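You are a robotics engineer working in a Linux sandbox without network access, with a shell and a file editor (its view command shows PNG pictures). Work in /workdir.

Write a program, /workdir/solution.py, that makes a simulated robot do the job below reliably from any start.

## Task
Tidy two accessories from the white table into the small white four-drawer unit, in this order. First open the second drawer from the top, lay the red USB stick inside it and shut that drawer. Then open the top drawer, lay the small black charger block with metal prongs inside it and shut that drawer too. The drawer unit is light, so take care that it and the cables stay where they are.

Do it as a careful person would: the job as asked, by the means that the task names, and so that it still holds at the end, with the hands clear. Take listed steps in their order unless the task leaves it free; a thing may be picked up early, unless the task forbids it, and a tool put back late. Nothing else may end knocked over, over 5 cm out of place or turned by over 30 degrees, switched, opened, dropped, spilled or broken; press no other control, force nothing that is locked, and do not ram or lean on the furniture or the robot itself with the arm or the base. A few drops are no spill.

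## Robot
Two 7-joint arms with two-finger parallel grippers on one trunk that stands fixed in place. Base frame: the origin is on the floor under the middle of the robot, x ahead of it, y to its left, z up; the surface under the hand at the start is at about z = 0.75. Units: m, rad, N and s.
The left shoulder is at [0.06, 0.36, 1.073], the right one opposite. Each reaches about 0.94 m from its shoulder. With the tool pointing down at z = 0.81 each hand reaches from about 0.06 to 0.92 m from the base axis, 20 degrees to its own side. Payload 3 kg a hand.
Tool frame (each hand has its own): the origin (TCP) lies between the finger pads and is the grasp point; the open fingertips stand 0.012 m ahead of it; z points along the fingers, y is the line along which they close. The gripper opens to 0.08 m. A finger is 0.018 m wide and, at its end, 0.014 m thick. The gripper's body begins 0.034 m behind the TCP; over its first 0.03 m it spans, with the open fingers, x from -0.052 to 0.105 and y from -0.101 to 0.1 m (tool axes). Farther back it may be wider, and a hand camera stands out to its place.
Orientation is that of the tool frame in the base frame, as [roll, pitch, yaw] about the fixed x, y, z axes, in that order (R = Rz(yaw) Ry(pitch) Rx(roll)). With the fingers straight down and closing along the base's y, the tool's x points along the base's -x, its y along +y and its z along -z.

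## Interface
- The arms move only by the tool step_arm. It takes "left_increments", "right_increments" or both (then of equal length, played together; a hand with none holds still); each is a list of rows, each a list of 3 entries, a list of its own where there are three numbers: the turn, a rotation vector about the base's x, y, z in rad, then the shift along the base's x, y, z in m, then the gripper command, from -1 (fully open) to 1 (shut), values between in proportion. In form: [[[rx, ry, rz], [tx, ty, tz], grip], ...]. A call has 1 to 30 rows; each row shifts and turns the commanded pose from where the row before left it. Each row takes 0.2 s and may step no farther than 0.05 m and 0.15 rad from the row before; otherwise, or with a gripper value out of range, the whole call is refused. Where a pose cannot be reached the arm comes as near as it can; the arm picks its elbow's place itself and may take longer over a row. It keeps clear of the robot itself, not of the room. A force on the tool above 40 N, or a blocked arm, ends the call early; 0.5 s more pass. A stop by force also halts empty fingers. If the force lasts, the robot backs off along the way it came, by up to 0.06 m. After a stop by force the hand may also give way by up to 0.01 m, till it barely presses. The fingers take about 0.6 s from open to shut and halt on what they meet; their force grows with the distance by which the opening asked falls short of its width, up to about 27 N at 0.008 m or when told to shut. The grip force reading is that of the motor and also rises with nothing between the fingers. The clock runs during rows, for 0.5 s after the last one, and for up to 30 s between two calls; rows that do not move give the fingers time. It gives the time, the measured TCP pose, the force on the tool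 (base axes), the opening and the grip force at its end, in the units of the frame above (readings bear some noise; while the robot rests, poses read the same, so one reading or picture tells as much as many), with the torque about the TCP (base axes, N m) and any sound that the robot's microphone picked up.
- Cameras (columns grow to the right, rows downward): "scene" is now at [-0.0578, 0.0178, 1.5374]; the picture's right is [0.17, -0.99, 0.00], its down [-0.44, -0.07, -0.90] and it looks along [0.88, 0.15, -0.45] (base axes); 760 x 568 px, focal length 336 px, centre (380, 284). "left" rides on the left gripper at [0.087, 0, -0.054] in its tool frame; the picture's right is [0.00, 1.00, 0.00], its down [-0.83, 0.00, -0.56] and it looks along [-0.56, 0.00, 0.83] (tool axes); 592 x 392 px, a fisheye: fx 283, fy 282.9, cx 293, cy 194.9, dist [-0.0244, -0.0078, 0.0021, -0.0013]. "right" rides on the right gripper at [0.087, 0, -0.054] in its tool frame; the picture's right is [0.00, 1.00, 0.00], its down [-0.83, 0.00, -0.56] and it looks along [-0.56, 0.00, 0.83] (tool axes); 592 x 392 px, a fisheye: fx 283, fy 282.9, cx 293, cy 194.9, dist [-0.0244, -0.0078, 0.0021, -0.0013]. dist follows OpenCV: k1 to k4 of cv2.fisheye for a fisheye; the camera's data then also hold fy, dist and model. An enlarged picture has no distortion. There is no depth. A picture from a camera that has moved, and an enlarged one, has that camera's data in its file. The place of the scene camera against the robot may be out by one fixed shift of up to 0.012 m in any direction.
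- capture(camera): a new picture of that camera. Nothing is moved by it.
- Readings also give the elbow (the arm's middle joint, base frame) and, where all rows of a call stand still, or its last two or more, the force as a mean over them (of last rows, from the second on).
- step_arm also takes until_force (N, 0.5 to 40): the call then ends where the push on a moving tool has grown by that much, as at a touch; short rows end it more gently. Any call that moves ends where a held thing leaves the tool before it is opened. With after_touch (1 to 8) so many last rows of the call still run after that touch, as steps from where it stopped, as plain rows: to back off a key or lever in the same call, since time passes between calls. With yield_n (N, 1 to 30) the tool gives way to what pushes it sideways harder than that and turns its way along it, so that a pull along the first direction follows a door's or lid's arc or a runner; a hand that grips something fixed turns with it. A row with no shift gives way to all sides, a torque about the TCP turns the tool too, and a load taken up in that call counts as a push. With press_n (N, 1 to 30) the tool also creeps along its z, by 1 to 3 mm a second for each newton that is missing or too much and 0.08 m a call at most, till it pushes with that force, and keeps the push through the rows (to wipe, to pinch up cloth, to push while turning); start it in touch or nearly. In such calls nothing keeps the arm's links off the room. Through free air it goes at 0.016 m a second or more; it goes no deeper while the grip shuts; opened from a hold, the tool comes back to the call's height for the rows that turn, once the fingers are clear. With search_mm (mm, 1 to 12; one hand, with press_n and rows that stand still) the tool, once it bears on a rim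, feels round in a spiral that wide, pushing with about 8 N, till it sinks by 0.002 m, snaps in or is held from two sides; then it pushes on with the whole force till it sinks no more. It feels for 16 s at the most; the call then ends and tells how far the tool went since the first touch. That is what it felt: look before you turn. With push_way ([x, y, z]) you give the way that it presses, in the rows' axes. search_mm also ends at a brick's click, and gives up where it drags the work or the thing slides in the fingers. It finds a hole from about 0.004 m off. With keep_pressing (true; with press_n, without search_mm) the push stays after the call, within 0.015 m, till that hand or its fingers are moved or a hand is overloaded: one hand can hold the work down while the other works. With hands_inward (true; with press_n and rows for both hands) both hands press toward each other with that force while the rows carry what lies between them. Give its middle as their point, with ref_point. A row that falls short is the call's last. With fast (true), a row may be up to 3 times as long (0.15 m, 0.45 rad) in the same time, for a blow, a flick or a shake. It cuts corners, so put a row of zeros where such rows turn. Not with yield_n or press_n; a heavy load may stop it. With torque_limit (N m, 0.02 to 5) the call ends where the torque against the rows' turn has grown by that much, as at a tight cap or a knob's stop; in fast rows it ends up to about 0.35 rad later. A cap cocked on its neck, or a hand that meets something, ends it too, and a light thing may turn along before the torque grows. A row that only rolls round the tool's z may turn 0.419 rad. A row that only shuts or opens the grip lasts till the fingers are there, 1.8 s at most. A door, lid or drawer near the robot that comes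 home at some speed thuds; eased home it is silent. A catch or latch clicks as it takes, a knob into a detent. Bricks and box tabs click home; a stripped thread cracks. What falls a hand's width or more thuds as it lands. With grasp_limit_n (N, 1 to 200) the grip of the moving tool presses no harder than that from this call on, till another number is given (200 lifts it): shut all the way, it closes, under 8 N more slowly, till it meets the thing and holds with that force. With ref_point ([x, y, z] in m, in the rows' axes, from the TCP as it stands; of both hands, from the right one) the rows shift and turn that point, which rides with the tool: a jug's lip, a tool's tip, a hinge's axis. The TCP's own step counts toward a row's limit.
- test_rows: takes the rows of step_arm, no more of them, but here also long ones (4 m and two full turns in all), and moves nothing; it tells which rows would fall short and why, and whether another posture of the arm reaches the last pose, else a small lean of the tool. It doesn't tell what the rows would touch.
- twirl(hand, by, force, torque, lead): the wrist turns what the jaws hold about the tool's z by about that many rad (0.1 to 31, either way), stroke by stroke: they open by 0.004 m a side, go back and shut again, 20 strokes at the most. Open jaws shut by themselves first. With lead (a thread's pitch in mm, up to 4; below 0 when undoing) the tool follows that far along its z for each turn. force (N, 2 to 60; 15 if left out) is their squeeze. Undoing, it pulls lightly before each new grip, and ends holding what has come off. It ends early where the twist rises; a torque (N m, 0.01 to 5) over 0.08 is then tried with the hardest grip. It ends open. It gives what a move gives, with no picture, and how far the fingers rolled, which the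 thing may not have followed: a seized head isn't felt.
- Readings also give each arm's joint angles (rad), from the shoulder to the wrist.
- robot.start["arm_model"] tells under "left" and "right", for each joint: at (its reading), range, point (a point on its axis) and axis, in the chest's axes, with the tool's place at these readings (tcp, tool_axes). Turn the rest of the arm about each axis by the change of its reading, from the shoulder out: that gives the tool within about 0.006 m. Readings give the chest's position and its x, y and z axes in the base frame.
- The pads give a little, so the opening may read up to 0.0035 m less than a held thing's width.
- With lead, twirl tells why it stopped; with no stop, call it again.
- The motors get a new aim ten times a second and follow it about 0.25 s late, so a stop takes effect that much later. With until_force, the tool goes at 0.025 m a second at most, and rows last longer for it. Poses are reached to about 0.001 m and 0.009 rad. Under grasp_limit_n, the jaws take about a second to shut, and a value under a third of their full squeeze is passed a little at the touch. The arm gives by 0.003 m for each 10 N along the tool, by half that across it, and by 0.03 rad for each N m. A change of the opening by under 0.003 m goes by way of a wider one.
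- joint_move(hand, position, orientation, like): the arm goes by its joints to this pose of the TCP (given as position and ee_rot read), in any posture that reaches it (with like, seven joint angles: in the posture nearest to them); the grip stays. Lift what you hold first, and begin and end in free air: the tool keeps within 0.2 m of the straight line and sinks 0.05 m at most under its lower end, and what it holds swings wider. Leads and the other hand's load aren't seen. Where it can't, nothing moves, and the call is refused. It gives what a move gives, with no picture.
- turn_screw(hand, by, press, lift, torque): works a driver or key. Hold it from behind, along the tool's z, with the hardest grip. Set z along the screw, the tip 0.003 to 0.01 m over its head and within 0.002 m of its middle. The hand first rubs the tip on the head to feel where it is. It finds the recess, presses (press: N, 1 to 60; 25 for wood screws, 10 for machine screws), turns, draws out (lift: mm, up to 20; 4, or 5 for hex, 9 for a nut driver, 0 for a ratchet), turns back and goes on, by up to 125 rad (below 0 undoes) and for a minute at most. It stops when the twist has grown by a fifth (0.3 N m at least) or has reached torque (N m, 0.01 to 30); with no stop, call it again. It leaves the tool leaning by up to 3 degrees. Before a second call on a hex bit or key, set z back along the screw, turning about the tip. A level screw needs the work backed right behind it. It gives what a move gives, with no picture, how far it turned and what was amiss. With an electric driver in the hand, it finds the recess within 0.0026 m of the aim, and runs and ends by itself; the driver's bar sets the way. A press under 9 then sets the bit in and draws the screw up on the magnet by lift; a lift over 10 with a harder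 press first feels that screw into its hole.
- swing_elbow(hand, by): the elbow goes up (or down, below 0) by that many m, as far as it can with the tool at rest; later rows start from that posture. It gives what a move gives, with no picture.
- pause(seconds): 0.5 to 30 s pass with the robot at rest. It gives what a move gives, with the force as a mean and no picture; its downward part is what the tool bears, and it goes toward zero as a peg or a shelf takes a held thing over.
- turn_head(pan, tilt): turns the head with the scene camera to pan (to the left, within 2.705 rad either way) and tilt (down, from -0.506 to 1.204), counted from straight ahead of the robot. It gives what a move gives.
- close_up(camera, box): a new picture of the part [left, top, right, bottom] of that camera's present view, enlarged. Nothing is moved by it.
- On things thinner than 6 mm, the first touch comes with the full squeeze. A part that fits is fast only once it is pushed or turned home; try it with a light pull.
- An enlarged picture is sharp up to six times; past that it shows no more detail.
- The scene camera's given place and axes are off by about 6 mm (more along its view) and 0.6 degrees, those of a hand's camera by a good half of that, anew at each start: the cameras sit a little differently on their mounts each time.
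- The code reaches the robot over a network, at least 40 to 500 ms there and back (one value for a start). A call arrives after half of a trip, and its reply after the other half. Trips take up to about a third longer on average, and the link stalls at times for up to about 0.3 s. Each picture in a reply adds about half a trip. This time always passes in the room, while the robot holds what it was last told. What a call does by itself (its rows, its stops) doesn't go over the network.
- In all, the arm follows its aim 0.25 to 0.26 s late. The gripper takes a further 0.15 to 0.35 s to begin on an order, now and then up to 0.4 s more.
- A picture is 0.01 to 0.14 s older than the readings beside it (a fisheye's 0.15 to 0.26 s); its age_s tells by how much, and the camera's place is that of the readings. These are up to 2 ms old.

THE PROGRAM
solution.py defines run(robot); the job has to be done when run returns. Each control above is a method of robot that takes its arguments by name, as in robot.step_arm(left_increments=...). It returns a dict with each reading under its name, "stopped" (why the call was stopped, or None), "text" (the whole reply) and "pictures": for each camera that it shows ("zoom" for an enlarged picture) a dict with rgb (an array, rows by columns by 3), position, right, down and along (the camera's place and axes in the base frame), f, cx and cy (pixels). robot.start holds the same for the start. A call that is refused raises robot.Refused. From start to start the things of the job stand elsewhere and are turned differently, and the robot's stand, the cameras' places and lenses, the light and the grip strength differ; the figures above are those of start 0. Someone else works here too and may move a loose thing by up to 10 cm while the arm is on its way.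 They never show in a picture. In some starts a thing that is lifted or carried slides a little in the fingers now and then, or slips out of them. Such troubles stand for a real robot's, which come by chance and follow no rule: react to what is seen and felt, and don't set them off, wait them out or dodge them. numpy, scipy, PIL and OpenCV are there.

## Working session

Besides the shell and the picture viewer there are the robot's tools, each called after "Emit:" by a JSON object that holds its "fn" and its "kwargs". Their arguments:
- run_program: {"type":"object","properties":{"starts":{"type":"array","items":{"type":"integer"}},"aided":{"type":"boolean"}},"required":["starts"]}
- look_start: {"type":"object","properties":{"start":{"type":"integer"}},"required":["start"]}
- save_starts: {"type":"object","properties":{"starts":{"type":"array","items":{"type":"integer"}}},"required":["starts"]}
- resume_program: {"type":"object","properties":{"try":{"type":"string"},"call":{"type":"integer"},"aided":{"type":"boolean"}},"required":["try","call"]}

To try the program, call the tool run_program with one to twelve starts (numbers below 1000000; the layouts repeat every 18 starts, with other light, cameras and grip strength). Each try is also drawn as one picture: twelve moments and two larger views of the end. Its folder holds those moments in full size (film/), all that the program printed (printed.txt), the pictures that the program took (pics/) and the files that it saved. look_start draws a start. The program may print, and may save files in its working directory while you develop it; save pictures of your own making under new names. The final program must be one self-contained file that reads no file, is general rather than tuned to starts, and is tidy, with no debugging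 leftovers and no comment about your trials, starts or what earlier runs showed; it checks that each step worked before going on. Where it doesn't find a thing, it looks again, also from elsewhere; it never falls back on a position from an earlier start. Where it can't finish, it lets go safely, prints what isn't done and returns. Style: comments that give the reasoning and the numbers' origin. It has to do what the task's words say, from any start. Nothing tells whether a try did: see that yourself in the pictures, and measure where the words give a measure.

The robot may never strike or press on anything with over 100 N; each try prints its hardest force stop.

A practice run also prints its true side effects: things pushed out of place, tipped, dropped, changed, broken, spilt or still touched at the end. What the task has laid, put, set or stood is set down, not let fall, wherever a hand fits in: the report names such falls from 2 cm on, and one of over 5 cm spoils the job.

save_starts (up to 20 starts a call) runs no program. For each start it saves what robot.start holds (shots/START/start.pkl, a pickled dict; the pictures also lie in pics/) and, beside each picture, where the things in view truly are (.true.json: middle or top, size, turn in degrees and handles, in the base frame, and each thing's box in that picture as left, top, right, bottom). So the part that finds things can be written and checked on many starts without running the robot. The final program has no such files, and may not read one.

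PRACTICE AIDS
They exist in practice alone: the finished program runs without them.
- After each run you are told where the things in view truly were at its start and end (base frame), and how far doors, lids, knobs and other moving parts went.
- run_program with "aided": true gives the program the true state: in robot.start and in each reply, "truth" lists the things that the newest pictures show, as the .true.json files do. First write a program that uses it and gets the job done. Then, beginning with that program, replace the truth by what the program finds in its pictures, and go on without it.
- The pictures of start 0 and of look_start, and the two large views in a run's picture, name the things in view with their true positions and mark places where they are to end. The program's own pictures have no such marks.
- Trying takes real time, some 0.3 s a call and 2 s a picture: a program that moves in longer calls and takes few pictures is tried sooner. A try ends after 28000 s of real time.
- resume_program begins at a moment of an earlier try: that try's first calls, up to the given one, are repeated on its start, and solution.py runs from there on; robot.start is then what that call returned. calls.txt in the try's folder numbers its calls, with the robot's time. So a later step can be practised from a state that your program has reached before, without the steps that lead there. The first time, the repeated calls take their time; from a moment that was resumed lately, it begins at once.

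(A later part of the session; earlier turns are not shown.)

```bash
cd /workdir; cat src/a_head.py src/b_see.py
```

```text
"""Put the USB stick into the second drawer and the charger into the top drawer.

The head camera finds things roughly and the hand cameras measure them. A drawer is pulled
by pinching its handle from above and below, and is pushed shut with the fingertips. A thing
that lies too far away, or in a drawer's way, is first slid along the table with one finger.
Lengths are in m and angles in rad, unless a name or comment says otherwise.
"""
import functools
import itertools
import math
from dataclasses import dataclass, field, replace

import cv2
import numpy as np
from scipy.ndimage import map_coordinates
from scipy.spatial.transform import Rotation

MM = 0.001
DEG = math.pi / 180
UP = np.array([0.0, 0.0, 1.0])
TABLE_Z = 0.75  # "about", says the robot's description; the fingers feel for the true height


class Trouble(Exception):
    """A step could not be done, even on further attempts."""


# ----------------------------------------------------------------------------- geometry

def turn(angle):
    """Rotation about z; an array of angles gives an array of matrices."""
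    c, s = np.cos(angle), np.sin(angle)
    zero, one = np.zeros_like(c), np.ones_like(c)
    return np.moveaxis(np.array([[c, -s, zero], [s, c, zero], [zero, zero, one]]), (0, 1), (-2, -1))


def along(heading):
    return np.array([math.cos(heading), math.sin(heading), 0.0])


def wrap(angle):
    return (angle + math.pi) % (2 * math.pi) - math.pi


def lattice(*axes):
    return np.array(list(itertools.product(*axes)), float)


def placed(points, poses):
    """Model points under one or many poses (x, y, z, yaw)."""
    poses = np.asarray(poses, float)
    return points @ np.swapaxes(turn(poses[..., 3]), -1, -2) + poses[..., None, :3]


def climb(score, guess, steps, halvings=4):
    """Pattern search for the top of score(), which rates many candidates at once."""
    best = np.array(guess, float)
    moves = lattice(*[(0, -step, step) if step else (0,) for step in steps])
    for _ in range(halvings + 1):
        for _ in range(8):
            values = score(best + moves)
            if values.argmax() == 0:
                break
            best = best + moves[values.argmax()]
        moves = moves / 2
    return best, float(values.max())


# ----------------------------------------------------------------------------- pictures

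class View:
    """A picture, with the camera's place and axes (rows: right, down, along)."""

    def __init__(self, picture, place=None, axes=None, tool=None):
        self.rgb = picture["rgb"]
        self.tool = tool  # TCP and rotation of the hand that carries the camera
        self.place = np.array(picture["position"] if place is None else place, float)
        self.axes = np.array([picture[k] for k in ("right", "down", "along")] if axes is None else axes, float)
        self.focal = np.array([picture["f"], picture.get("fy", picture["f"])])
        self.centre = np.array([picture["cx"], picture["cy"]]) - 0.5  # as array indices
        self.dist = picture.get("dist")

    def pixels(self, points):
        d = (np.asarray(points, float) - self.place) @ self.axes.T
        if self.dist is None:
            scale = 1 / np.maximum(d[..., 2], MM)
        else:
            radius = np.maximum(np.hypot(d[..., 0], d[..., 1]), 1e-9)
            angle = np.minimum(np.arctan2(radius, d[..., 2]), 80 * DEG)  # the lens ends before that
            scale = angle * np.polyval([*self.dist[::-1], 1], angle ** 2) / radius
        return self.centre + self.focal * d[..., :2] * scale[..., None]

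    def shows(self, points):
        """Which points are in the picture and not behind the camera's own open hand."""
        pixels = self.pixels(points)
        shown = ((pixels > 2) & (pixels < np.array(self.rgb.shape[1::-1]) - 3)).all(-1)
        sight = points - self.place
        shown &= sight @ self.axes[2] > math.cos(55 * DEG) * np.linalg.norm(sight, axis=-1)
        if self.tool is not None:
            tcp, rotation = self.tool
            camera, sight = (self.place - tcp) @ rotation, sight @ rotation
            hit = camera + sight * (camera[0] / np.maximum(-sight[..., :1], 1e-6))  # in the fingers' plane
            shown &= hit[..., 2] > np.where(np.abs(hit[..., 1]) < 0.03, -0.02, 0.02)
        return shown

    def box(self, points):
        """The part of the picture that holds these points, as close_up takes it."""
        pixels = self.pixels(points)
        size = np.array(self.rgb.shape[1::-1])
        low = np.clip(pixels.min(0), 0, size - 40)
        return [int(v) for v in (*low, *np.clip(pixels.max(0), low + 40, size))]

    def sample(self, image, points):
        pixels = self.pixels(points)
        return map_coordinates(image, [pixels[..., 1], pixels[..., 0]], order=1, mode="nearest")

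    def contrast(self, image, bright, dark):
        """Mean step from the dark to the bright points; arcsinh keeps one hard edge from ruling."""
        return np.arcsinh((self.sample(image, bright) - self.sample(image, dark)) / 0.08).mean(-1)


def log_grey(rgb, blur):
    """In logarithms a contrast is the same in any light; the 12 keeps the grain in black small."""
    grey = np.log(cv2.cvtColor(rgb, cv2.COLOR_RGB2GRAY).astype(np.float32) + 12)
    return cv2.GaussianBlur(grey, (0, 0), blur)


def edge(points, to_bright):
    """Point pairs (bright, dark) astride a line. Takes mm, gives m."""
    points = np.asarray(points, float)
    return np.array([points + to_bright, points - np.asarray(to_bright)]) * MM


def spot(points, to_bright):
    """Point pairs (bright, dark) beside and on a thin dark mark. Takes mm, gives m."""
    points = np.asarray(points, float)
    return np.array([points + to_bright, points]) * MM


def pad_edges():
    """Outline of the black finger pads of the fully open gripper, in the tool frame."""
    edges = []
    for s in (-1, 1):
        outer, inner = 48.5 * s, 42 * s  # half the opening, plus the pad's 8.5 mm or its bevel
        edges += [edge(np.linspace((9, outer, -4), (9, outer, 8), 12), (0, 0.4 * s, 0)),
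                  edge(np.linspace((8, outer - s, 10.3), (8, inner, 10.3), 12), (0, 0, 0.4)),
                  edge(np.linspace((8, outer, -5), (-7, outer, -5), 12), (0, 0.4 * s, 0)),
                  edge(np.linspace((-9, outer, -5), (-9, inner, -5), 12), (0, 0, -0.4))]
    return np.concatenate(edges, axis=1)


class Mount:
    """Where a hand camera really sits on its gripper.

    The stated place is some millimetres off, too much for a 10 mm handle. The finger pads
    are in every picture at a known place, so the camera is shifted and rolled until they fit.
    The pictures are averaged: the pads stay, and whatever lies behind them fades.
    """

    def __init__(self, picture, tcp, rotation):
        stated = View(picture)
        self.stated = View(picture, (stated.place - tcp) @ rotation, stated.axes @ rotation)
        self.place, self.axes = self.stated.place, self.stated.axes
        self.pictures = []

    def refine(self, rgb):
        self.pictures.append(rgb)
        image = np.mean([log_grey(p, 0.9) for p in self.pictures], axis=0)
        camera = self.stated
        pads = (pad_edges() - camera.place) @ camera.axes.T

        def score(errors):  # shift along the camera's axes, and roll
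            bright, dark = ((p - errors[:, None, :3]) @ turn(errors[:, 3]) @ camera.axes + camera.place
                            for p in pads)
            return (camera.sample(image, bright) - camera.sample(image, dark)).mean(-1)

        # Some three times the stated error, which is greater along the view.
        across, deep = np.arange(-8, 8.1, 0.8) * MM, np.arange(-15, 15.1, 2) * MM
        errors = lattice(across, across, deep, [0])
        seeds = errors[np.argsort(-score(errors))[:4]]
        error, _ = max((climb(score, seed, (0.4 * MM, 0.4 * MM, MM, 0.2 * DEG), 3) for seed in seeds),
                       key=lambda fit: fit[1])
        self.place = camera.place + error[:3] @ camera.axes
        self.axes = turn(error[3]).T @ camera.axes

    def view(self, picture, tcp, rotation):
        return View(picture, tcp + rotation @ self.place, self.axes @ rotation.T, (tcp, rotation))


# ----------------------------------------------------------------------------- the drawer unit
# Its frame: origin on the table under the handles, x into the unit, y to the left, z up.
# The sizes were measured on the unit, in hand-camera pictures from several sides.

TOP, SECOND = 0, 1  # drawers, counted from the top
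DRAWER_PITCH = 52.5 * MM
HANDLE_Z, RIM_Z, FLOOR_Z, UNDERSIDE_Z = 193.5 * MM, 211 * MM, 167 * MM, 160 * MM  # of the top drawer
HANDLE_TIP_X = -8 * MM
PULL = 0.14  # the runners end at 0.15, and from there on the unit would come along
UNIT_CONTRAST = 0.4  # a mean step of 3 % in brightness along its edges; stray lines give less
LABEL = np.array([[7.9, 35.3, 188.5], [11.5, 62.5, 188.5], [11.5, 62.5, 202.9], [7.9, 35.3, 202.9]])  # mm


def inside_of(slide):
    """Two corners (x, y) of the part of a drawer that lies open to the sky when it stands out so far."""
    return np.array([0.021 - slide, -0.067]), np.array([0.005, 0.067])


def label_edges(reach):
    """Pairs `reach` mm either side of the outline of the dark label on the top drawer."""
    outward = [(0, 0, -reach), (0, reach, 0), (0, 0, reach), (0, -reach, 0)]
    return np.concatenate([edge(np.linspace(LABEL[i], LABEL[(i + 1) % 4], 12)[1:-1], outward[i])
                           for i in range(4)], axis=1)


def drawer_edges(drawer):
    """What shows on a drawer's front: its bowed lip and the dark roots of its handle."""
    y = np.linspace(-68, 68, 24)
    edges = [edge(np.c_[8.6 + 4.6 * (y / 70) ** 2, y, np.full(24, 209.4)], (0, 0, 0.6))]
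    for side, beside in itertools.product((-1, 1), ((0, 2.5, 0), (0, -2.5, 0), (0, 0, 3.5))):
        edges.append(spot([(14.7, 19.6 * side, z) for z in (201.5, 202.5)], beside))
    if drawer == TOP:
        edges.append(label_edges(0.6))
    return np.concatenate(edges, axis=1) - drawer * DRAWER_PITCH * UP


def frame_edges():
    """What shows on the frame: the cap's lower edge, the posts, the slits between the drawers."""
    edges = [edge(np.linspace((10.8, -68, 215.5), (10.8, 68, 215.5), 30), (0, 0, 0.6))]
    edges += [edge(np.linspace((16.9, 73 * s, 10), (16.9, 73 * s, 205), 30), (0, 0.6 * s, 0)) for s in (-1, 1)]
    edges += [spot(np.linspace((17.4, -21, z), (17.4, 21, z), 8), (0, 0, beside))
              for z in (55.7, 108.2, 160.7) for beside in (-2, 2)]
    return np.concatenate(edges, axis=1)


@dataclass
class Unit:
    pose: np.ndarray  # x, y, z, yaw
    slides: dict = field(default_factory=dict)  # how far the open drawers stand out

    def point(self, x, y, z):
        return placed(np.array([[x, y, z]]), self.pose)[0]

    def local(self, points):
        return (points - self.pose[:3]) @ turn(self.pose[3])

    def edges(self, without=None):
        drawers = [drawer_edges(d) - (self.slides.get(d, 0), 0, 0) for d in range(4) if d != without]
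        return np.concatenate([frame_edges(), *drawers], axis=1)

    def opened(self, drawer):
        return replace(self, slides={drawer: self.slides.get(drawer, PULL)})

    def distance(self, points):
        """From each point to the unit, taking an open drawer as a solid block."""
        boxes = [((0.008, -0.078, 0), (0.235, 0.078, 0.229)), ((HANDLE_TIP_X, -0.022, 0), (0.02, 0.022, 0.205))]
        for drawer, slide in self.slides.items():
            bottom, rim = UNDERSIDE_Z - drawer * DRAWER_PITCH, RIM_Z - drawer * DRAWER_PITCH
            boxes += [((0.005 - slide, -0.074, bottom), (0.02, 0.074, rim)),
                      ((HANDLE_TIP_X - slide, -0.022, bottom), (0.02, 0.022, rim))]
        local = self.local(points)
        return np.min([np.linalg.norm(local - np.clip(local, low, high), axis=-1) for low, high in boxes], axis=0)


def fit_unit(view, guess, without=None, yaw_step=DEG):
    """Slide the unit's edges onto the picture from a near guess. Gives the unit and its contrast."""
    image = log_grey(view.rgb, 1.0)
    edges = guess.edges(without)
    if guess.slides:  # an open drawer hides much of the front
        sights = np.linspace(placed(edges[0], guess.pose), view.place, 20)[4:]
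        edges = edges[:, guess.distance(sights).min(0) > 0]
    bright, dark = edges

    def score(poses):
        return view.contrast(image, placed(bright, poses), placed(dark, poses))

    span = np.arange(-6, 6.1, 1.5) * MM
    poses = guess.pose + lattice(span, span, span, [0])
    seeds = poses[np.argsort(-score(poses))[:3]]
    pose, contrast = max((climb(score, seed, (MM, MM, MM, yaw_step), 3) for seed in seeds), key=lambda fit: fit[1])
    return replace(guess, pose=pose), contrast


def find_unit(view, low, high, slides):
    """Search the table between two corners for the unit, by way of its label."""
    image = log_grey(view.rgb, 1.2)
    xs, ys = (np.arange(a, b, 3 * MM) for a, b in zip(low, high))
    poses = lattice(xs, ys, [TABLE_Z], [0])
    pulled = (slides.get(TOP, 0), 0, 0)
    bright, dark = (placed(p[::2] - pulled, poses) for p in label_edges(3.5))
    steps = view.sample(image, bright) - view.sample(image, dark)
    darkness = steps.reshape(len(poses), 4, -1).mean(-1).min(-1)  # a label is dark toward all four sides
    bright, dark = Unit(poses[0], slides).edges()
    middle = LABEL.mean(0) * MM - pulled
    guesses = []
    for _ in range(6):
        peak = poses[darkness.argmax()]
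        darkness[np.linalg.norm(poses - peak, axis=1) < 0.02] = -np.inf
        # The label fixes a line of sight; the distance along it and the unit's yaw are still open.
        sight = peak[:3] + middle - view.place
        sight /= np.linalg.norm(sight)
        shifts = lattice(np.arange(-0.03, 0.031, 0.005), np.arange(-30, 31, 3) * DEG)
        tries = np.c_[peak[:3] + middle + shifts[:, :1] * sight - turn(shifts[:, 1]) @ middle, shifts[:, 1]]
        values = view.contrast(image, placed(bright, tries), placed(dark, tries))
        guesses.append((values.max(), tries[values.argmax()]))
    guesses.sort(key=lambda guess: -guess[0])
    return max((fit_unit(view, Unit(pose, slides)) for _, pose in guesses[:2]), key=lambda fit: fit[1])


def fit_slide(view, unit, drawer):
    """How far a drawer stands out, from where its front fits best. Gives that and the contrast."""
    slides = np.arange(-4, 152, 0.5) * MM
    poses = np.tile(unit.pose, (len(slides), 1))
    poses[:, :3] -= slides[:, None] * along(unit.pose[3])
    values = view.contrast(log_grey(view.rgb, 1.0), *(placed(p, poses) for p in drawer_edges(drawer)))
    return float(slides[values.argmax()]), float(values.max())
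```

```bash
cd /workdir; cat src/c_things.py src/d_plan.py
```

```text
# ----------------------------------------------------------------------------- the loose things

def redness(rgb):
    """About 1 on the stick and 0.1 on the warm-lit table; purple and brown stay low."""
    logs = np.log(rgb.astype(np.float32) + 12)
    return logs[..., 0] - logs[..., 1:].max(-1)


def blackness(rgb):
    """High only where all three colours are dark, so not on deep purple, green or red."""
    cast = np.median(rgb[::4, ::4], axis=(0, 1)) + 1  # most of any view is white table or wall
    return -np.log((rgb * (cast.max() / cast)).max(-1) + 12).astype(np.float32)


@dataclass(frozen=True)
class Thing:
    name: str
    paint: object  # turns a picture into one on which the thing's body is bright
    shapes: tuple  # the body's length, width and height, for each way it can lie
    rounding: float  # radius of the body's edges
    tail: float  # plug or prongs, beyond one end of the body
    tip_z: float  # height of the fingertips over the table when they grip it
    skews: tuple  # degrees by which the jaws may be askew; they turn the thing as they shut


# The sizes were measured on the things, in hand-camera pictures and between the jaws.
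STICK = Thing("red USB stick", redness, shapes=((45 * MM, 18 * MM, 9 * MM),),
              rounding=2.5 * MM, tail=14 * MM, tip_z=1 * MM, skews=(0, 10, 20, 30))
# Standing 6 mm out of the fingers, the block reaches a drawer's floor while the hand clears the rim.
CHARGER = Thing("black charger", blackness, shapes=((42 * MM, 36 * MM, 24 * MM), (42 * MM, 24 * MM, 36 * MM)),
                rounding=5 * MM, tail=20 * MM, tip_z=6 * MM, skews=(0,))
# Contrasts are logarithms of brightness ratios. Even in shadow both things stand out by 0.5 or more.
CLEAR_CONTRAST = 0.38  # more than purple print, or the floor between a chair's slats
FAINT_CONTRAST = 0.2  # enough as a hint, or where the thing is already known to lie


@dataclass
class Sighting:
    thing: Thing
    pose: np.ndarray  # x, y, z of the surface under the body's middle; yaw of its length
    shape: tuple
    contrast: float
    view: View

    @property
    def place(self):
        return self.pose[:3]

    def points(self):
        """The space that it takes. The tail is counted at both ends, so its side does not matter."""
        length, width, height = self.shape
        half = length / 2 + self.thing.tail
        return placed(lattice(np.linspace(-half, half, 7), (-width / 2, width / 2), (0, height)), self.pose)


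def outline(view, poses, shape, rounding, reach):
    """Points `reach` inside and outside a rounded box's outline: (2, poses, 4 sides, points, 3).

    A side that faces the camera ends at its lower edge, one that faces away at its upper edge.
    """
    core = np.array(shape) / 2 - rounding
    normals = np.array([[1, 0, 0], [0, 1, 0], [-1, 0, 0], [0, -1, 0]], float)
    rotations = np.swapaxes(turn(poses[:, 3]), -1, -2)
    middles = placed(normals * core + UP * shape[2] / 2, poses)
    ways = np.cross(UP, normals) @ rotations
    outward = np.cross(ways, view.place - middles)
    outward /= np.linalg.norm(outward, axis=-1, keepdims=True)
    middles += np.sign(outward[..., 2:]) * core[2] * UP
    spread = np.linspace(-0.85, 0.85, 8)[:, None] * core[[1, 0, 1, 0], None, None]
    lines = middles[:, :, None] + spread * ways[:, :, None]
    return np.array([lines + (rounding + r) * outward[:, :, None] for r in (-reach, reach)])


def plane(low, high, z, step):
    xs, ys = (np.arange(a, b, step) for a, b in zip(low, high))
    return np.stack(np.broadcast_arrays(xs[:, None], ys[None], z), axis=-1)


def fit_thing(view, image, thing, place):
    """Lay the thing's outline on the picture near a place. None if it is no match."""
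    length, width, height = thing.shapes[0]
    ring = np.array([along(a) for a in np.arange(0, 360, 15) * DEG])
    body, ground = (np.percentile(view.sample(image, place + radius * ring + UP * height / 2), 65)
                    for radius in (0.35 * width, length))
    if body - ground < FAINT_CONTRAST:
        return None
    # Between these levels lies the outline; lettering, highlights and most shadows lie beyond them.
    levels = np.clip(image, *(ground + (body - ground) * np.array([0.3, 0.75])))

    def sides(picture, poses, shape, reach):
        return view.sample(picture, outline(view, poses, shape, thing.rounding, reach))

    def rough(poses, shape):
        return np.subtract(*sides(levels, poses, shape, 3 * MM)).mean((1, 2))

    def sharp(poses, shape):  # a shadow at its foot can be as dark as the thing, but never as sharp
        steps = np.subtract(*sides(image, poses, shape, 0.8 * MM))
        return np.arcsinh(steps / 0.1).mean((1, 2)) + 3 * rough(poses, shape) / (body - ground)

    span = np.linspace(-0.7, 0.7, 9) * height  # that shadow draws the first guess off by up to so much
    poses = np.r_[place, 0] + lattice(span, span, [0], np.arange(0, 180, 10) * DEG)
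    fits = []
    for shape in thing.shapes:
        values = rough(poses, shape)
        # A nearly square block fits almost as well a quarter turn on, so both are refined.
        alike = np.cos(2 * (poses[:, 3] - poses[values.argmax(), 3])) > 0
        for half in (alike, ~alike):
            seed, _ = climb(lambda p: rough(p, shape), poses[half][values[half].argmax()], (MM, MM, 0, 4 * DEG), 0)
            fits.append((*climb(lambda p: sharp(p, shape), seed, (MM, MM, 0, 3 * DEG), 2), shape))
    pose, _, shape = max(fits, key=lambda fit: fit[1])
    # The real thing stands out on all four sides; a gap or a shadow is open somewhere.
    inside, outside = np.median(sides(image, pose[None], shape, 4 * MM)[:, 0], axis=-1)
    contrast = float(min(body - ground, *(inside - outside), min(body, *inside) - np.sort(outside)[-2]))
    whole = view.shows(outline(view, pose[None], shape, thing.rounding, 0)).mean() > 0.8
    return Sighting(thing, pose, shape, contrast, view) if whole and contrast >= FAINT_CONTRAST else None


def find_things(view, thing, low, high):
    """Matches for the thing on the table between two corners, the best first."""
    image = cv2.GaussianBlur(thing.paint(view.rgb), (0, 0), 0.8)
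    step = 2 * MM
    _, width, height = thing.shapes[0]
    grid = plane(low, high, TABLE_Z + height / 2, step)
    top_view = view.sample(image, grid)
    sigma = width / 3 / step
    blobs = cv2.GaussianBlur(top_view, (0, 0), sigma) - cv2.GaussianBlur(top_view, (0, 0), 2 * sigma)
    blobs[(blobs < cv2.dilate(blobs, np.ones((9, 9)))) | ~view.shows(grid)] = 0
    peaks = [i for i in np.argsort(-blobs, axis=None)[:10] if blobs.flat[i] > 0.04]
    sightings = [fit_thing(view, image, thing, np.r_[grid.reshape(-1, 3)[i, :2], TABLE_Z]) for i in peaks]
    return sorted(filter(None, sightings), key=lambda sighting: -sighting.contrast)


def share_in_drawer(view, thing, unit, drawer):
    """How much of the thing shows inside an open drawer, as a share of its top face.

    The drawer is white and otherwise empty, so colour is enough, even where a wall hides a part.
    """
    length, width, height = thing.shapes[0]
    low, high = inside_of(unit.slides[drawer])
    step = 2 * MM
    grid = plane(low, high, FLOOR_Z - drawer * DRAWER_PITCH + height, step)
    paint = view.sample(thing.paint(view.rgb), placed(grid, unit.pose))
    sights = unit.local(view.place) - grid
    at_rim = (grid + sights * (RIM_Z - FLOOR_Z - height) / sights[..., 2:])[..., :2]
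    seen = ((at_rim > low) & (at_rim < high)).all(-1)
    coloured = paint - np.median(paint) > 0.5  # more than the shade of a wall
    return (seen & coloured).sum() * step ** 2 / (length * width)


class FreeTable:
    """How much bare table there is round each spot near a thing.

    White cables on a white table show only by their fine shadows, so any fine detail counts
    as in the way: cables, plugs, the table's edge, and whatever the picture does not show.
    """
    SPAN, STEP = 0.22, 1 * MM

    def __init__(self, sighting):
        view = sighting.view
        self.corner = sighting.place[:2] - self.SPAN
        grid = plane(self.corner, self.corner + 2 * self.SPAN, sighting.place[2] + 3 * MM, self.STEP)
        top_view = view.sample(log_grey(view.rgb, 0.7), grid)
        detail = np.abs(cv2.GaussianBlur(top_view, (0, 0), 1) - cv2.GaussianBlur(top_view, (0, 0), 3))
        taken = (cv2.blur(detail, (5, 5)) > 0.02) | ~view.shows(grid)
        own = np.linalg.norm(grid - sighting.place, axis=-1) < sighting.shape[0] / 2 + sighting.thing.tail + 0.012
        self.room = cv2.distanceTransform((~taken | own).astype(np.uint8), cv2.DIST_L2, 3) * self.STEP

    def room_at(self, points):
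        indices = (np.asarray(points)[..., :2] - self.corner) / self.STEP
        return map_coordinates(self.room, np.moveaxis(indices, -1, 0), order=0)


# ----------------------------------------------------------------------------- the hand and its ways

@dataclass(frozen=True)
class Pose:
    """A hand's pose. Blending these angles, unlike matrices, never winds the wrist the wrong way."""
    tcp: np.ndarray
    heading: float  # of the fingers, seen from above
    pitch: float  # of the fingers below level
    spin: float = 0.0  # about the fingers; at 0 the jaws close level, with the camera underneath

    @property
    def rotation(self):
        c, s = math.cos(self.pitch), math.sin(self.pitch)
        return turn(self.heading) @ np.array([[-s, 0, c], [0, 1, 0], [-c, 0, -s]]) @ turn(self.spin)

    @property
    def angles(self):
        return np.array([self.heading, self.pitch, self.spin])

    def moved(self, shift):
        return replace(self, tcp=self.tcp + shift)

    def at_height(self, z):
        return self.moved(UP * (z - self.tcp[2]))

    def bringing(self, tool_point, target):
        """The same attitude, with a point of the tool at the target."""
        return replace(self, tcp=target - self.rotation @ tool_point)

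    def carries(self, tool_points):
        return self.tcp + tool_points @ self.rotation.T

    def toward(self, other, share):
        return Pose(self.tcp + share * (other.tcp - self.tcp), *(self.angles + share * (other.angles - self.angles)))

    def steps_to(self, other, shift, angle):
        return max(1, math.ceil(np.linalg.norm(other.tcp - self.tcp) / shift),
                   math.ceil(np.abs(other.angles - self.angles).sum() / angle))


def shell(low, high):
    """Points at most 14 mm apart on the faces of a box. Takes mm, gives m."""
    points = lattice(*[np.linspace(a, b, math.ceil(abs(b - a) / 14) + 1) for a, b in zip(low, high)])
    return points[(np.isclose(points, low) | np.isclose(points, high)).any(1)] * MM


# In the tool frame, from the robot's description and from pictures of the hand: the gripper's
# body, the box at its back, the camera, and the last link of the arm.
BODY = np.vstack([shell((-20, -101, -110), (20, 101, -34)), shell((-52, -15, -83), (-20, 15, -46)),
                  shell((72, -21, -83), (96, 21, -50)), shell((20, -21, -95), (108, 21, -65)),
                  shell((-40, -40, -220), (40, 40, -110))])
CAMERA = np.array([0.087, 0, -0.054])
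FULL_OPENING = 0.08
# The wrist's centre lies 0.207 behind the TCP and 0.088 aside, and at most 0.719 from the shoulder.
WRIST_BACK, WRIST_ASIDE, WRIST_REACH = 0.207, 0.088, 0.716
WRIST_HALF_WIDTH, WRIST_RADIUS = 0.085, 0.045  # its housing, taken as a capsule round the joint's axis
CABLE_HEIGHT = 0.014  # two cables, one across the other
DRAWER_CLEARING = 0.07  # the lift that takes fingers and load from a drawer's floor well over its rim
MARGIN = 0.01  # kept from the unit: a touch cannot be felt, as it slides at under 1 N


@functools.lru_cache
def fingers(opening):
    half = opening / 2 / MM
    return np.vstack([shell((-9, s * half, -34), (9, s * (half + 14), 12)) for s in (-1, 1)]
                     + [shell((-9, s * half, -34), (9, s * (half + 25), -22)) for s in (-1, 1)])


def hand(opening):
    return np.vstack([BODY, fingers(opening)])


OPEN_HAND = hand(FULL_OPENING)
FINGERTIP = np.array([0, 0, 0.012])


class Planner:
    """Chooses poses for one arm that it reaches and that keep the hand off unit, table and cables."""

    def __init__(self, sign):
        self.sign = sign  # 1 for the left arm, -1 for the right, which is its mirror image
        self.shoulder = np.array([0.06, 0.36 * sign, 1.073])

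    def bearing(self, point):
        return math.atan2(point[1] - self.shoulder[1], point[0] - self.shoulder[0])

    def wrist(self, pose):
        """The wrist's centre and its joint's axis. A stretched arm bends in one plane with the fingers."""
        axis = pose.rotation[:, 2]
        back = pose.tcp - WRIST_BACK * axis
        hinge = np.cross(back - self.shoulder, axis)
        hinge /= np.linalg.norm(hinge)
        return back - WRIST_ASIDE * np.cross(axis, hinge), hinge

    def reaches(self, pose, spare=0.0):
        return np.linalg.norm(self.wrist(pose)[0] - self.shoulder) <= WRIST_REACH - spare

    def underside(self, pose):
        """Height over the table of the lowest part of wrist and hand, the fingers left out."""
        centre, hinge = self.wrist(pose)
        housing = centre[2] - WRIST_HALF_WIDTH * abs(hinge[2]) - WRIST_RADIUS
        return min(housing, pose.carries(BODY)[:, 2].min()) - TABLE_Z

    def route(self, start, goal, points, unit):
        """Waypoints to the goal: straight if that is clear, else the shortest way round above or before."""
        def gap(pose):
            carried = pose.carries(points)
            return min(unit.distance(carried).min(), carried[:, 2].min() - TABLE_Z - CABLE_HEIGHT)

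        def length(path):
            return sum(np.linalg.norm(b.tcp - a.tcp) for a, b in zip([start] + path, path))

        def clear(path):
            for a, b in zip([start] + path, path):
                count = a.steps_to(b, 0.015, 0.15)
                for pose in (a.toward(b, i / count) for i in range(1, count + 1)):
                    if gap(pose) < needed or not self.reaches(pose, -3 * MM):
                        return False
            return True

        needed = min(2 * MARGIN, gap(start), gap(goal)) - MM
        heights = np.arange(min(start.tcp[2], goal.tcp[2]), 1.15, 0.015)
        detours = [[end.at_height(max(height, end.tcp[2])).moved(-back * along(self.bearing(end.tcp)))
                    for end in (start, goal)] + [goal]
                   for back, height in lattice((0, 0.02, 0.05, 0.1, 0.2), heights)]
        for path in [[goal], *sorted(detours, key=length)]:
            if clear(path):
                return path
        raise Trouble("there is no clear way for the hand")

    def lookouts(self, place, unit):
        """Poses from which the camera sees a place on the table: the nearest from each of three sides."""
        poses = {}
        for height, back, swing in itertools.product((0.11, 0.2, 0.29), (0.03, 0.07, 0.12, 0.18), (0, -30, 30)):
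            heading = self.bearing(place) + swing * DEG * self.sign
            pose = Pose(place + UP * height - back * along(heading), heading, 72 * DEG)
            sight = np.linspace(pose.carries(CAMERA), place, 25)
            if (swing not in poses and self.reaches(pose, 5 * MM) and unit.distance(sight).min() > MARGIN
                    and unit.distance(pose.carries(OPEN_HAND)).min() > 3 * MARGIN):
                poses[swing] = pose
        return list(poses.values())

    def grip(self, sighting, unit, spare=0.0):
        """The best way to grip a thing across its width, from above: (cost, pose, opening) or None.

        The hand leans only about the line along which the jaws close, so that both fingertips
        are equally low. Leaning adds reach; over 25 degrees the camera would brush the cables.
        """
        thing, width = sighting.thing, sighting.shape[1]
        bearing = self.bearing(sighting.place)
        skews = {side * skew for skew in thing.skews for side in (-1, 1)}
        options = []
        for skew, end, lean in itertools.product(skews, (0, 180), range(0, 26, 5)):
            swing = wrap(sighting.pose[3] + (skew + end) * DEG - bearing)
            if abs(swing) <= 100 * DEG:  # as far as the last joint turns both ways
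                options.append((abs(skew) / 20 + abs(lean - 5) / 15 + abs(swing) / math.pi, skew, swing, lean))
        for cost, skew, swing, lean in sorted(options):
            pose = Pose(sighting.place, bearing + swing, (90 - lean) * DEG)
            pose = pose.moved(UP * (thing.tip_z + sighting.place[2] - pose.carries(FINGERTIP)[2]))
            if not self.reaches(pose, spare):
                continue
            opening = width + 0.02 + 0.03 * abs(math.sin(skew * DEG))  # 10 mm spare on either side
            column = pose.carries(hand(opening)) + np.arange(0, 0.2, 0.04)[:, None, None] * UP
            if unit.distance(column).min() > MARGIN + spare:
                return cost, pose, opening
        return None

    def touch(self, point, unit, lowest, spent):
        """The steepest pose with one open finger's tip on a point and the rest `lowest` over the table.

        With the camera on top the hand can lie flat, and swung outward, its inner finger reaches
        farther than the TCP does. A slight spin keeps the other finger in the air.
        """
        for pitch, swing in itertools.product((60, 55, 50, 45, 42, 39, 36), (20, 30, 10, 40, 0, 55)):
            pose = Pose(point, self.bearing(point) + self.sign * swing * DEG, pitch * DEG, self.sign * 184 * DEG)
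            pose = pose.bringing(self.pusher, point)
            if (self.reaches(pose, -spent) and self.underside(pose) > lowest
                    and unit.distance(pose.carries(OPEN_HAND)).min() > MARGIN):
                return pose
        return None

    @property
    def pusher(self):
        return np.array([-0.009, 0.048 * self.sign, 0.012])  # the lower edge of that fingertip

    def slide(self, sighting, unit, opened):
        """Poses at the start and end of sliding a thing to where it can be gripped, or None."""
        length, width, height = sighting.shape
        axes = turn(sighting.pose[3])
        corner = axes @ (np.sign((self.shoulder - sighting.place) @ axes) * (length / 2, width / 2 - 2.5 * MM, 0))
        # Pressed in its middle it keeps its direction. Only if that is too far is it pressed toward
        # its nearest corner, with the hand lower and the last millimetres of the arm's reach spent.
        for share, lowest, spent in ((0, CABLE_HEIGHT, 0), (0.3, CABLE_HEIGHT, 0), (0.3, 0.008, MM),
                                     (0.6, 0.005, 2 * MM), (0.8, 0.005, 2.5 * MM), (0.95, 0.004, 2.5 * MM)):
            contact = sighting.place + UP * height + share * corner
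            start = self.touch(contact, unit, lowest, spent)
            if start:
                break
        else:
            return None
        table = FreeTable(sighting)
        options = []
        for distance, heading in itertools.product(np.arange(0.02, 0.19, 0.01), np.arange(0, 360, 10) * DEG):
            shift = distance * along(heading)
            room = table.room_at(np.linspace(sighting.place, sighting.place + shift, 12))
            # The open fingers need 45 mm round the thing's middle, the thing itself 30 mm on its way.
            crowding = max(0, 0.045 - room[-1]) + np.maximum(0, 0.03 - room).mean()
            options.append((15 * distance + 150 * crowding, tuple(shift)))
        best_cost, best = np.inf, None
        for cost, shift in sorted(options):
            if cost >= best_cost:
                break
            grip = self.grip(replace(sighting, pose=sighting.pose + (*shift, 0)), opened, spare=6 * MM)
            if grip is None or cost + grip[0] >= best_cost:
                continue
            end = replace(start, pitch=max(start.pitch, 55 * DEG)).bringing(self.pusher, contact + shift)
            swept = [start.toward(end, share).carries(OPEN_HAND) for share in np.linspace(0.2, 1, 5)]
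            if self.reaches(end) and unit.distance(np.array(swept)).min() > MARGIN:
                best_cost, best = cost + grip[0], (start, end)
        return best

    def lay(self, load, opening, unit, drawer):
        """The pose that holds a load (tool frame) lowest in the open drawer, or None.

        The gripper's body is wider than the drawer and must stay over the rim, which leaves the
        fingertips a few millimetres above the floor. Nothing may press on the drawer: the unit would tip.
        """
        slide = unit.slides[drawer]
        rim, floor = RIM_Z - drawer * DRAWER_PITCH, FLOOR_Z - drawer * DRAWER_PITCH
        low, high = inside_of(slide)
        spots = lattice(np.arange(0.04 - slide, -0.03, 0.005), np.arange(-0.04, 0.041, 0.005))
        bearing = self.bearing(unit.point(-slide / 2, 0, 0))
        options = []
        for swing, lean in itertools.product(range(-50, 51, 10), np.arange(0, 26, 2.5)):
            attitude = Pose(np.zeros(3), bearing + swing * DEG, (90 - lean) * DEG)
            body, inserted, middle = (attitude.carries(points) @ turn(unit.pose[3]) for points in
                                      (BODY, np.vstack([load, fingers(opening)]), load.mean(0)))
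            body = body[body[:, 2] < 0.045]
            flat = spots[:, None] + body[:, :2]
            over = (flat[..., 0] > -slide - MARGIN) & (np.abs(flat[..., 1]) < 0.074 + MARGIN)
            heights = np.maximum(rim + 3 * MM - np.where(over, body[:, 2], 1).min(1),
                                 floor + 2 * MM - inserted[:, 2].min())
            rooms = np.minimum(spots + inserted[:, :2].min(0) - low, high - spots - inserted[:, :2].max(0)).min(1)
            options += [(z + middle[2] - 0.5 * min(room, 0.012) + 2e-5 * abs(swing), (*spot, z), attitude)
                        for spot, z, room in zip(spots, heights, rooms) if room > 4 * MM]
        cabinet = replace(unit, slides={})
        for _, spot, attitude in sorted(options, key=lambda option: option[0]):
            pose = replace(attitude, tcp=unit.point(*spot))
            if (self.reaches(pose, 2 * MM) and self.reaches(pose.moved(UP * DRAWER_CLEARING))
                    and cabinet.distance(pose.carries(BODY)).min() > MARGIN):
                return pose
        return None
```

```bash
cd /workdir; cat src/e_arm.py src/z_debug.py
```

```text
# ----------------------------------------------------------------------------- one arm

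# Joint angles that pick the arm's posture. For a level hand the wrist must be bent the other
# way round; in the usual posture the elbow would swing in and the wrist come down on the cables.
USUAL_POSTURE = [0.2, -0.3, 0.0, 2.2, 0.0, 1.1, 0.2]
LEVEL_POSTURE = [0.47, 0.4, 0.06, 2.1, -2.51, 0.99, 1.2]
TOUCH_FORCE = 3.0  # N; five times the noise of the force reading
NO_LOAD = np.empty((0, 3))


class Arm:
    def __init__(self, robot, side):
        self.robot, self.side = robot, side
        self.sign = 1 if side == "left" else -1
        self.plan = Planner(self.sign)
        self.read(robot.start)
        self.pose = Pose(self.tcp, 0.0, 90 * DEG)
        # High and to the side, where the hand hides none of the table from the head.
        self.parking = Pose(np.array([0.42, 0.35 if side == "left" else -0.42, 1.12]), 0.0, 90 * DEG)
        self.opening = FULL_OPENING  # as commanded
        self.level = False
        self.load = NO_LOAD  # what it holds, as points in the tool frame
        self.gripped_at = None
        self.mount = Mount(robot.start["pictures"][side], self.tcp, self.rotation)

    def read(self, reply):
        self.tcp = np.array(reply[self.side + "_position"], float)
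        self.rotation = Rotation.from_euler("xyz", reply[self.side + "_ee_rot"]).as_matrix()
        self.width = reply[self.side + "_width"]

    def play(self, rows, settle=0, **options):
        """Send (turn, shift) rows and some still ones. Gives why the arm stopped early, if it did."""
        grip = float(1 - 2 * self.opening / FULL_OPENING)
        rows = [[np.asarray(v, float).tolist() for v in row] + [grip] for row in [*rows, *[np.zeros((2, 3))] * settle]]
        for first in range(0, len(rows), 30):
            reply = self.robot.step_arm(**{self.side + "_increments": rows[first:first + 30]}, **options)
            self.read(reply)
            self.pose = replace(self.pose, tcp=self.tcp)
            if reply["stopped"]:
                return reply["stopped"]
        return None

    def rows(self, path, step):
        """Rows along waypoints. They start from the measured pose, which takes out the arm's sag."""
        rows, pose, rotation = [], self.pose, self.rotation
        for goal in path:
            error = Rotation.from_matrix(rotation @ pose.rotation.T)
            count = max(pose.steps_to(goal, step, 0.1), math.ceil(error.magnitude() / 0.04))
            for share in np.arange(1, count + 1) / count:
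                after = (error ** (1 - share)).as_matrix() @ pose.toward(goal, share).rotation
                rows.append((Rotation.from_matrix(after @ rotation.T).as_rotvec(), (goal.tcp - pose.tcp) / count))
                rotation = after
            pose = goal
        return rows

    def move(self, *path, step=0.03, settle=0, **options):
        """Follow waypoints in straight lines. Gives why the arm stopped early, if it did."""
        rows = self.rows(path, step)
        self.pose = path[-1]
        return self.play(rows, settle, **options)

    def must_move(self, *path, **options):
        stopped = self.move(*path, **options)
        if stopped or np.linalg.norm(self.tcp - path[-1].tcp) > 0.015:
            raise Trouble(f"the {self.side} hand did not get to where it was sent ({stopped or 'out of reach'})")

    def shift(self, by, step, **options):
        """A straight move that keeps whatever push the hand has."""
        count = math.ceil(np.linalg.norm(by) / step)
        return self.play([(np.zeros(3), by / count)] * count, **options)

    def feel_down(self, z):
        """Sink slowly to a height. True if the hand met something on the way."""
        return bool(self.move(self.pose.at_height(z), step=MM, settle=1, until_force=TOUCH_FORCE))

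    def jaws(self, opening, force=None):
        """Set the opening, and wait: the fingers begin up to 0.75 s late and take up to a second."""
        self.opening = opening
        self.play([], settle=6, **({} if force is None else {"grasp_limit_n": force}))

    def swing(self, pose, posture):
        reply = self.robot.joint_move(hand=self.side, position=pose.tcp.tolist(), like=posture,
                                      orientation=Rotation.from_matrix(pose.rotation).as_euler("xyz").tolist())
        self.read(reply)
        self.pose = replace(pose, tcp=self.tcp)
        if reply["stopped"]:
            raise Trouble(f"the {self.side} arm was stopped while changing posture")

    def route(self, goal, unit):
        points = np.vstack([hand(self.width if len(self.load) else self.opening), self.load])
        return self.plan.route(self.pose, goal, points, unit)

    def go(self, goal, unit, settle=3):
        """Travel to any pose. The wrist is bent over or spun round only up in free air."""
        if self.level != (goal.pitch == 0) or abs(goal.spin - self.pose.spin) > 100 * DEG:
            self.withdraw(unit)
            if goal.pitch == 0:
                self.must_move(Pose(np.array([0.58, 0.25 * self.sign, 1.1]), 0.0, 70 * DEG))
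                self.swing(self.level_standby(unit), LEVEL_POSTURE)
                self.level = True
            elif goal.spin != self.pose.spin:
                self.must_move(replace(self.pose, spin=goal.spin))
        self.must_move(*self.route(goal, unit), settle=settle)

    def level_standby(self, unit):
        """Before the unit and above it. Well inward of the shoulder, joint 5 stays clear of its end."""
        return Pose(np.array([min(unit.pose[0] - 0.22, 0.66), 0.1 * self.sign, 1.08]), 0.0, 0.0, 90 * DEG * self.sign)

    def withdraw(self, unit):
        """Into free air, in the usual posture with the fingers down."""
        free_air = Pose(np.array([0.52, 0.3 * self.sign, 1.1]), 0.0, 90 * DEG)
        if self.level:
            self.must_move(*self.route(self.level_standby(unit), unit))
            self.swing(free_air, USUAL_POSTURE)
            self.level = False
        elif self.pose.tcp[0] > 0.55 or self.pose.tcp[2] < 1.05:
            self.must_move(*self.route(replace(free_air, spin=self.pose.spin), unit))

    def park(self, unit):
        if np.linalg.norm(self.tcp - self.parking.tcp) > 0.02:
            self.withdraw(unit)
            self.must_move(self.parking)

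    def look(self):
        """A picture from the hand camera. The first few with open jaws also tell where the camera sits."""
        picture = self.robot.capture(camera=self.side)["pictures"][self.side]
        if len(self.mount.pictures) < 4 and self.width > FULL_OPENING - MM:
            self.mount.refine(picture["rgb"])
        return self.mount.view(picture, self.tcp, self.rotation)



# ======== development shim (not part of the final program)
import time as _time
np.set_printoptions(precision=3, suppress=True, linewidth=220)
_LOG = []
def _say(*a):
    _LOG.append(' '.join(str(x) for x in a))
def _fmt(v):
    if isinstance(v, Pose): return f"P{np.round(v.tcp*1000).astype(int)}{np.round(v.angles/DEG).astype(int)}"
    if isinstance(v, Sighting): return f"S{np.round(v.pose[:2]*1000,1)} {v.pose[3]/DEG:.0f}deg w{v.shape[1]*1000:.0f} c{v.contrast:.2f}"
    if isinstance(v, Unit): return f"U{np.round(v.pose[:3]*1000,1)} {v.pose[3]/DEG:.1f} { {k: round(s*1000,1) for k,s in v.slides.items()} }"
    if isinstance(v, (tuple, list)): return '(' + ','.join(_fmt(x) for x in v) + ')'
    if isinstance(v, Arm): return v.side
    if isinstance(v, Thing): return v.name.split()[-1]
    if isinstance(v, float): return f"{v:.3f}"
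    if isinstance(v, View): return ''
    return str(v)[:60]
def _wrap(owner, name, args=False):
    f = owner[name] if isinstance(owner, dict) else getattr(owner, name)
    def g(*a, **k):
        if args: _say('>', name, _fmt(a[1:]))
        r = f(*a, **k)
        if not args or r is not None: _say('  ', name, '=', _fmt(r))
        return r
    if isinstance(owner, dict): owner[name] = g
    else: setattr(owner, name, g)
for _n in ('open_drawer', 'shut_drawer', 'slide', 'pick', 'lay', 'lies_in', 'locate'): _wrap(Job, _n, True)
for _n in ('see',): _wrap(Job, _n)
for _n in ('lay',): _wrap(Planner, _n)
for _n in ('find_unit', 'fit_slide', 'share_in_drawer'): _wrap(globals(), _n)
_ft = find_things
def find_things(view, thing, low, high):
    r = _ft(view, thing, low, high)
    if view.tool is None or r and np.ptp([s.place for s in r], axis=0).max() > 0.01: _say('   find_things', _fmt(r))
    return r
_insp = Job.inspect
_fu = fit_unit
def fit_unit(view, guess, without=None, **k):
    r = _fu(view, guess, without, **k)
    if without is not None: _say('   fit_unit', _fmt(r))
    return r
class _Spy:
    def __init__(s, r): s.r = r; s.start = r.start; s.Refused = r.Refused; s.n = 0; s.low = 9; s.truth = {}
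    def __getattr__(s, name):
        def call(**k):
            s.n += 1
            try: o = getattr(s.r, name)(**k)
            except s.Refused as e:
                _say(f'   [{s.n}] REFUSED', name, str(e)[:300]); raise
            for t in o.get('truth', []):
                if t['name'] in ('usb stick', 'plug charger', 'mini drawer unit', 'second mini drawer', 'top mini drawer'):
                    v = (t['now'],) if 'now' in t else (t['centre'], t.get('yaw'), t.get('tilt'))
                    x = np.array([t['now']] if 'now' in t else [*t['centre'], (t.get('yaw') or 0) / 1000, (t.get('tilt') or 0) / 1000])
                    if np.abs(s.truth.get(t['name'], 9) - x).max() > 0.0012: s.truth[t['name']] = x; _say('      TRUE', t['name'].split()[0], *v)
            if name in ('step_arm', 'joint_move'):
                h = k.get('hand') or ('left' if 'left_increments' in k else 'right')
                extra = [l[:160] for l in o['text'].split('\n') if l.strip() and not l.startswith(('left_', 'right_', 'clock', 'chest', 'head pan', 'left joints allow', 'right joints allow', 'stops so far'))]
                opts = {a: b for a, b in k.items() if a in ('until_force', 'press_n', 'grasp_limit_n')}
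                m = s.start['arm_model'][h]; R = np.eye(3); t = np.zeros(3); P = []; A = []
                for p, a, d in zip(m['point'], m['axis'], np.array(o[h + '_joint angles']) - m['at']):
                    p = np.array(p); a = np.array(a); P.append(R @ p + t); A.append(R @ a)
                    r = Rotation.from_rotvec(a * d).as_matrix(); t = t + R @ (p - r @ p); R = R @ r
                low = 1.073 + P[5][2] - 0.085 * abs(A[5][2]) - 0.045; s.low = min(s.low, low)
                want = (1 - k[h + '_increments'][-1][2]) * 0.04 if name == 'step_arm' else o[h + '_width']
                if extra or opts or low < 0.77 or o['stopped'] or abs(want - o[h + '_width']) > 0.002:
                    _say(f"   [{s.n}] {h[0]} {np.round(np.array(o[h+'_position'])*1000,1)} w{o[h+'_width']*1000:.1f} F{o[h+'_ft_force']} {list(opts)} t{o['clock']}", f'LOW {low:.3f}' if low < 0.77 else '', '|'.join(extra))
            return o
        return call
_run = run
def run(robot):
    spy = _Spy(robot); t0 = _time.time()
    try: _run(spy)
    except Exception:
        import traceback; _say(traceback.format_exc()); print(traceback.format_exc()[-600:])
    _say('calls', spy.n, 'low', round(spy.low, 3), 'real', round(_time.time() - t0))
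    open('debug.txt', 'w').write('\n'.join(_LOG) + '\n')
```

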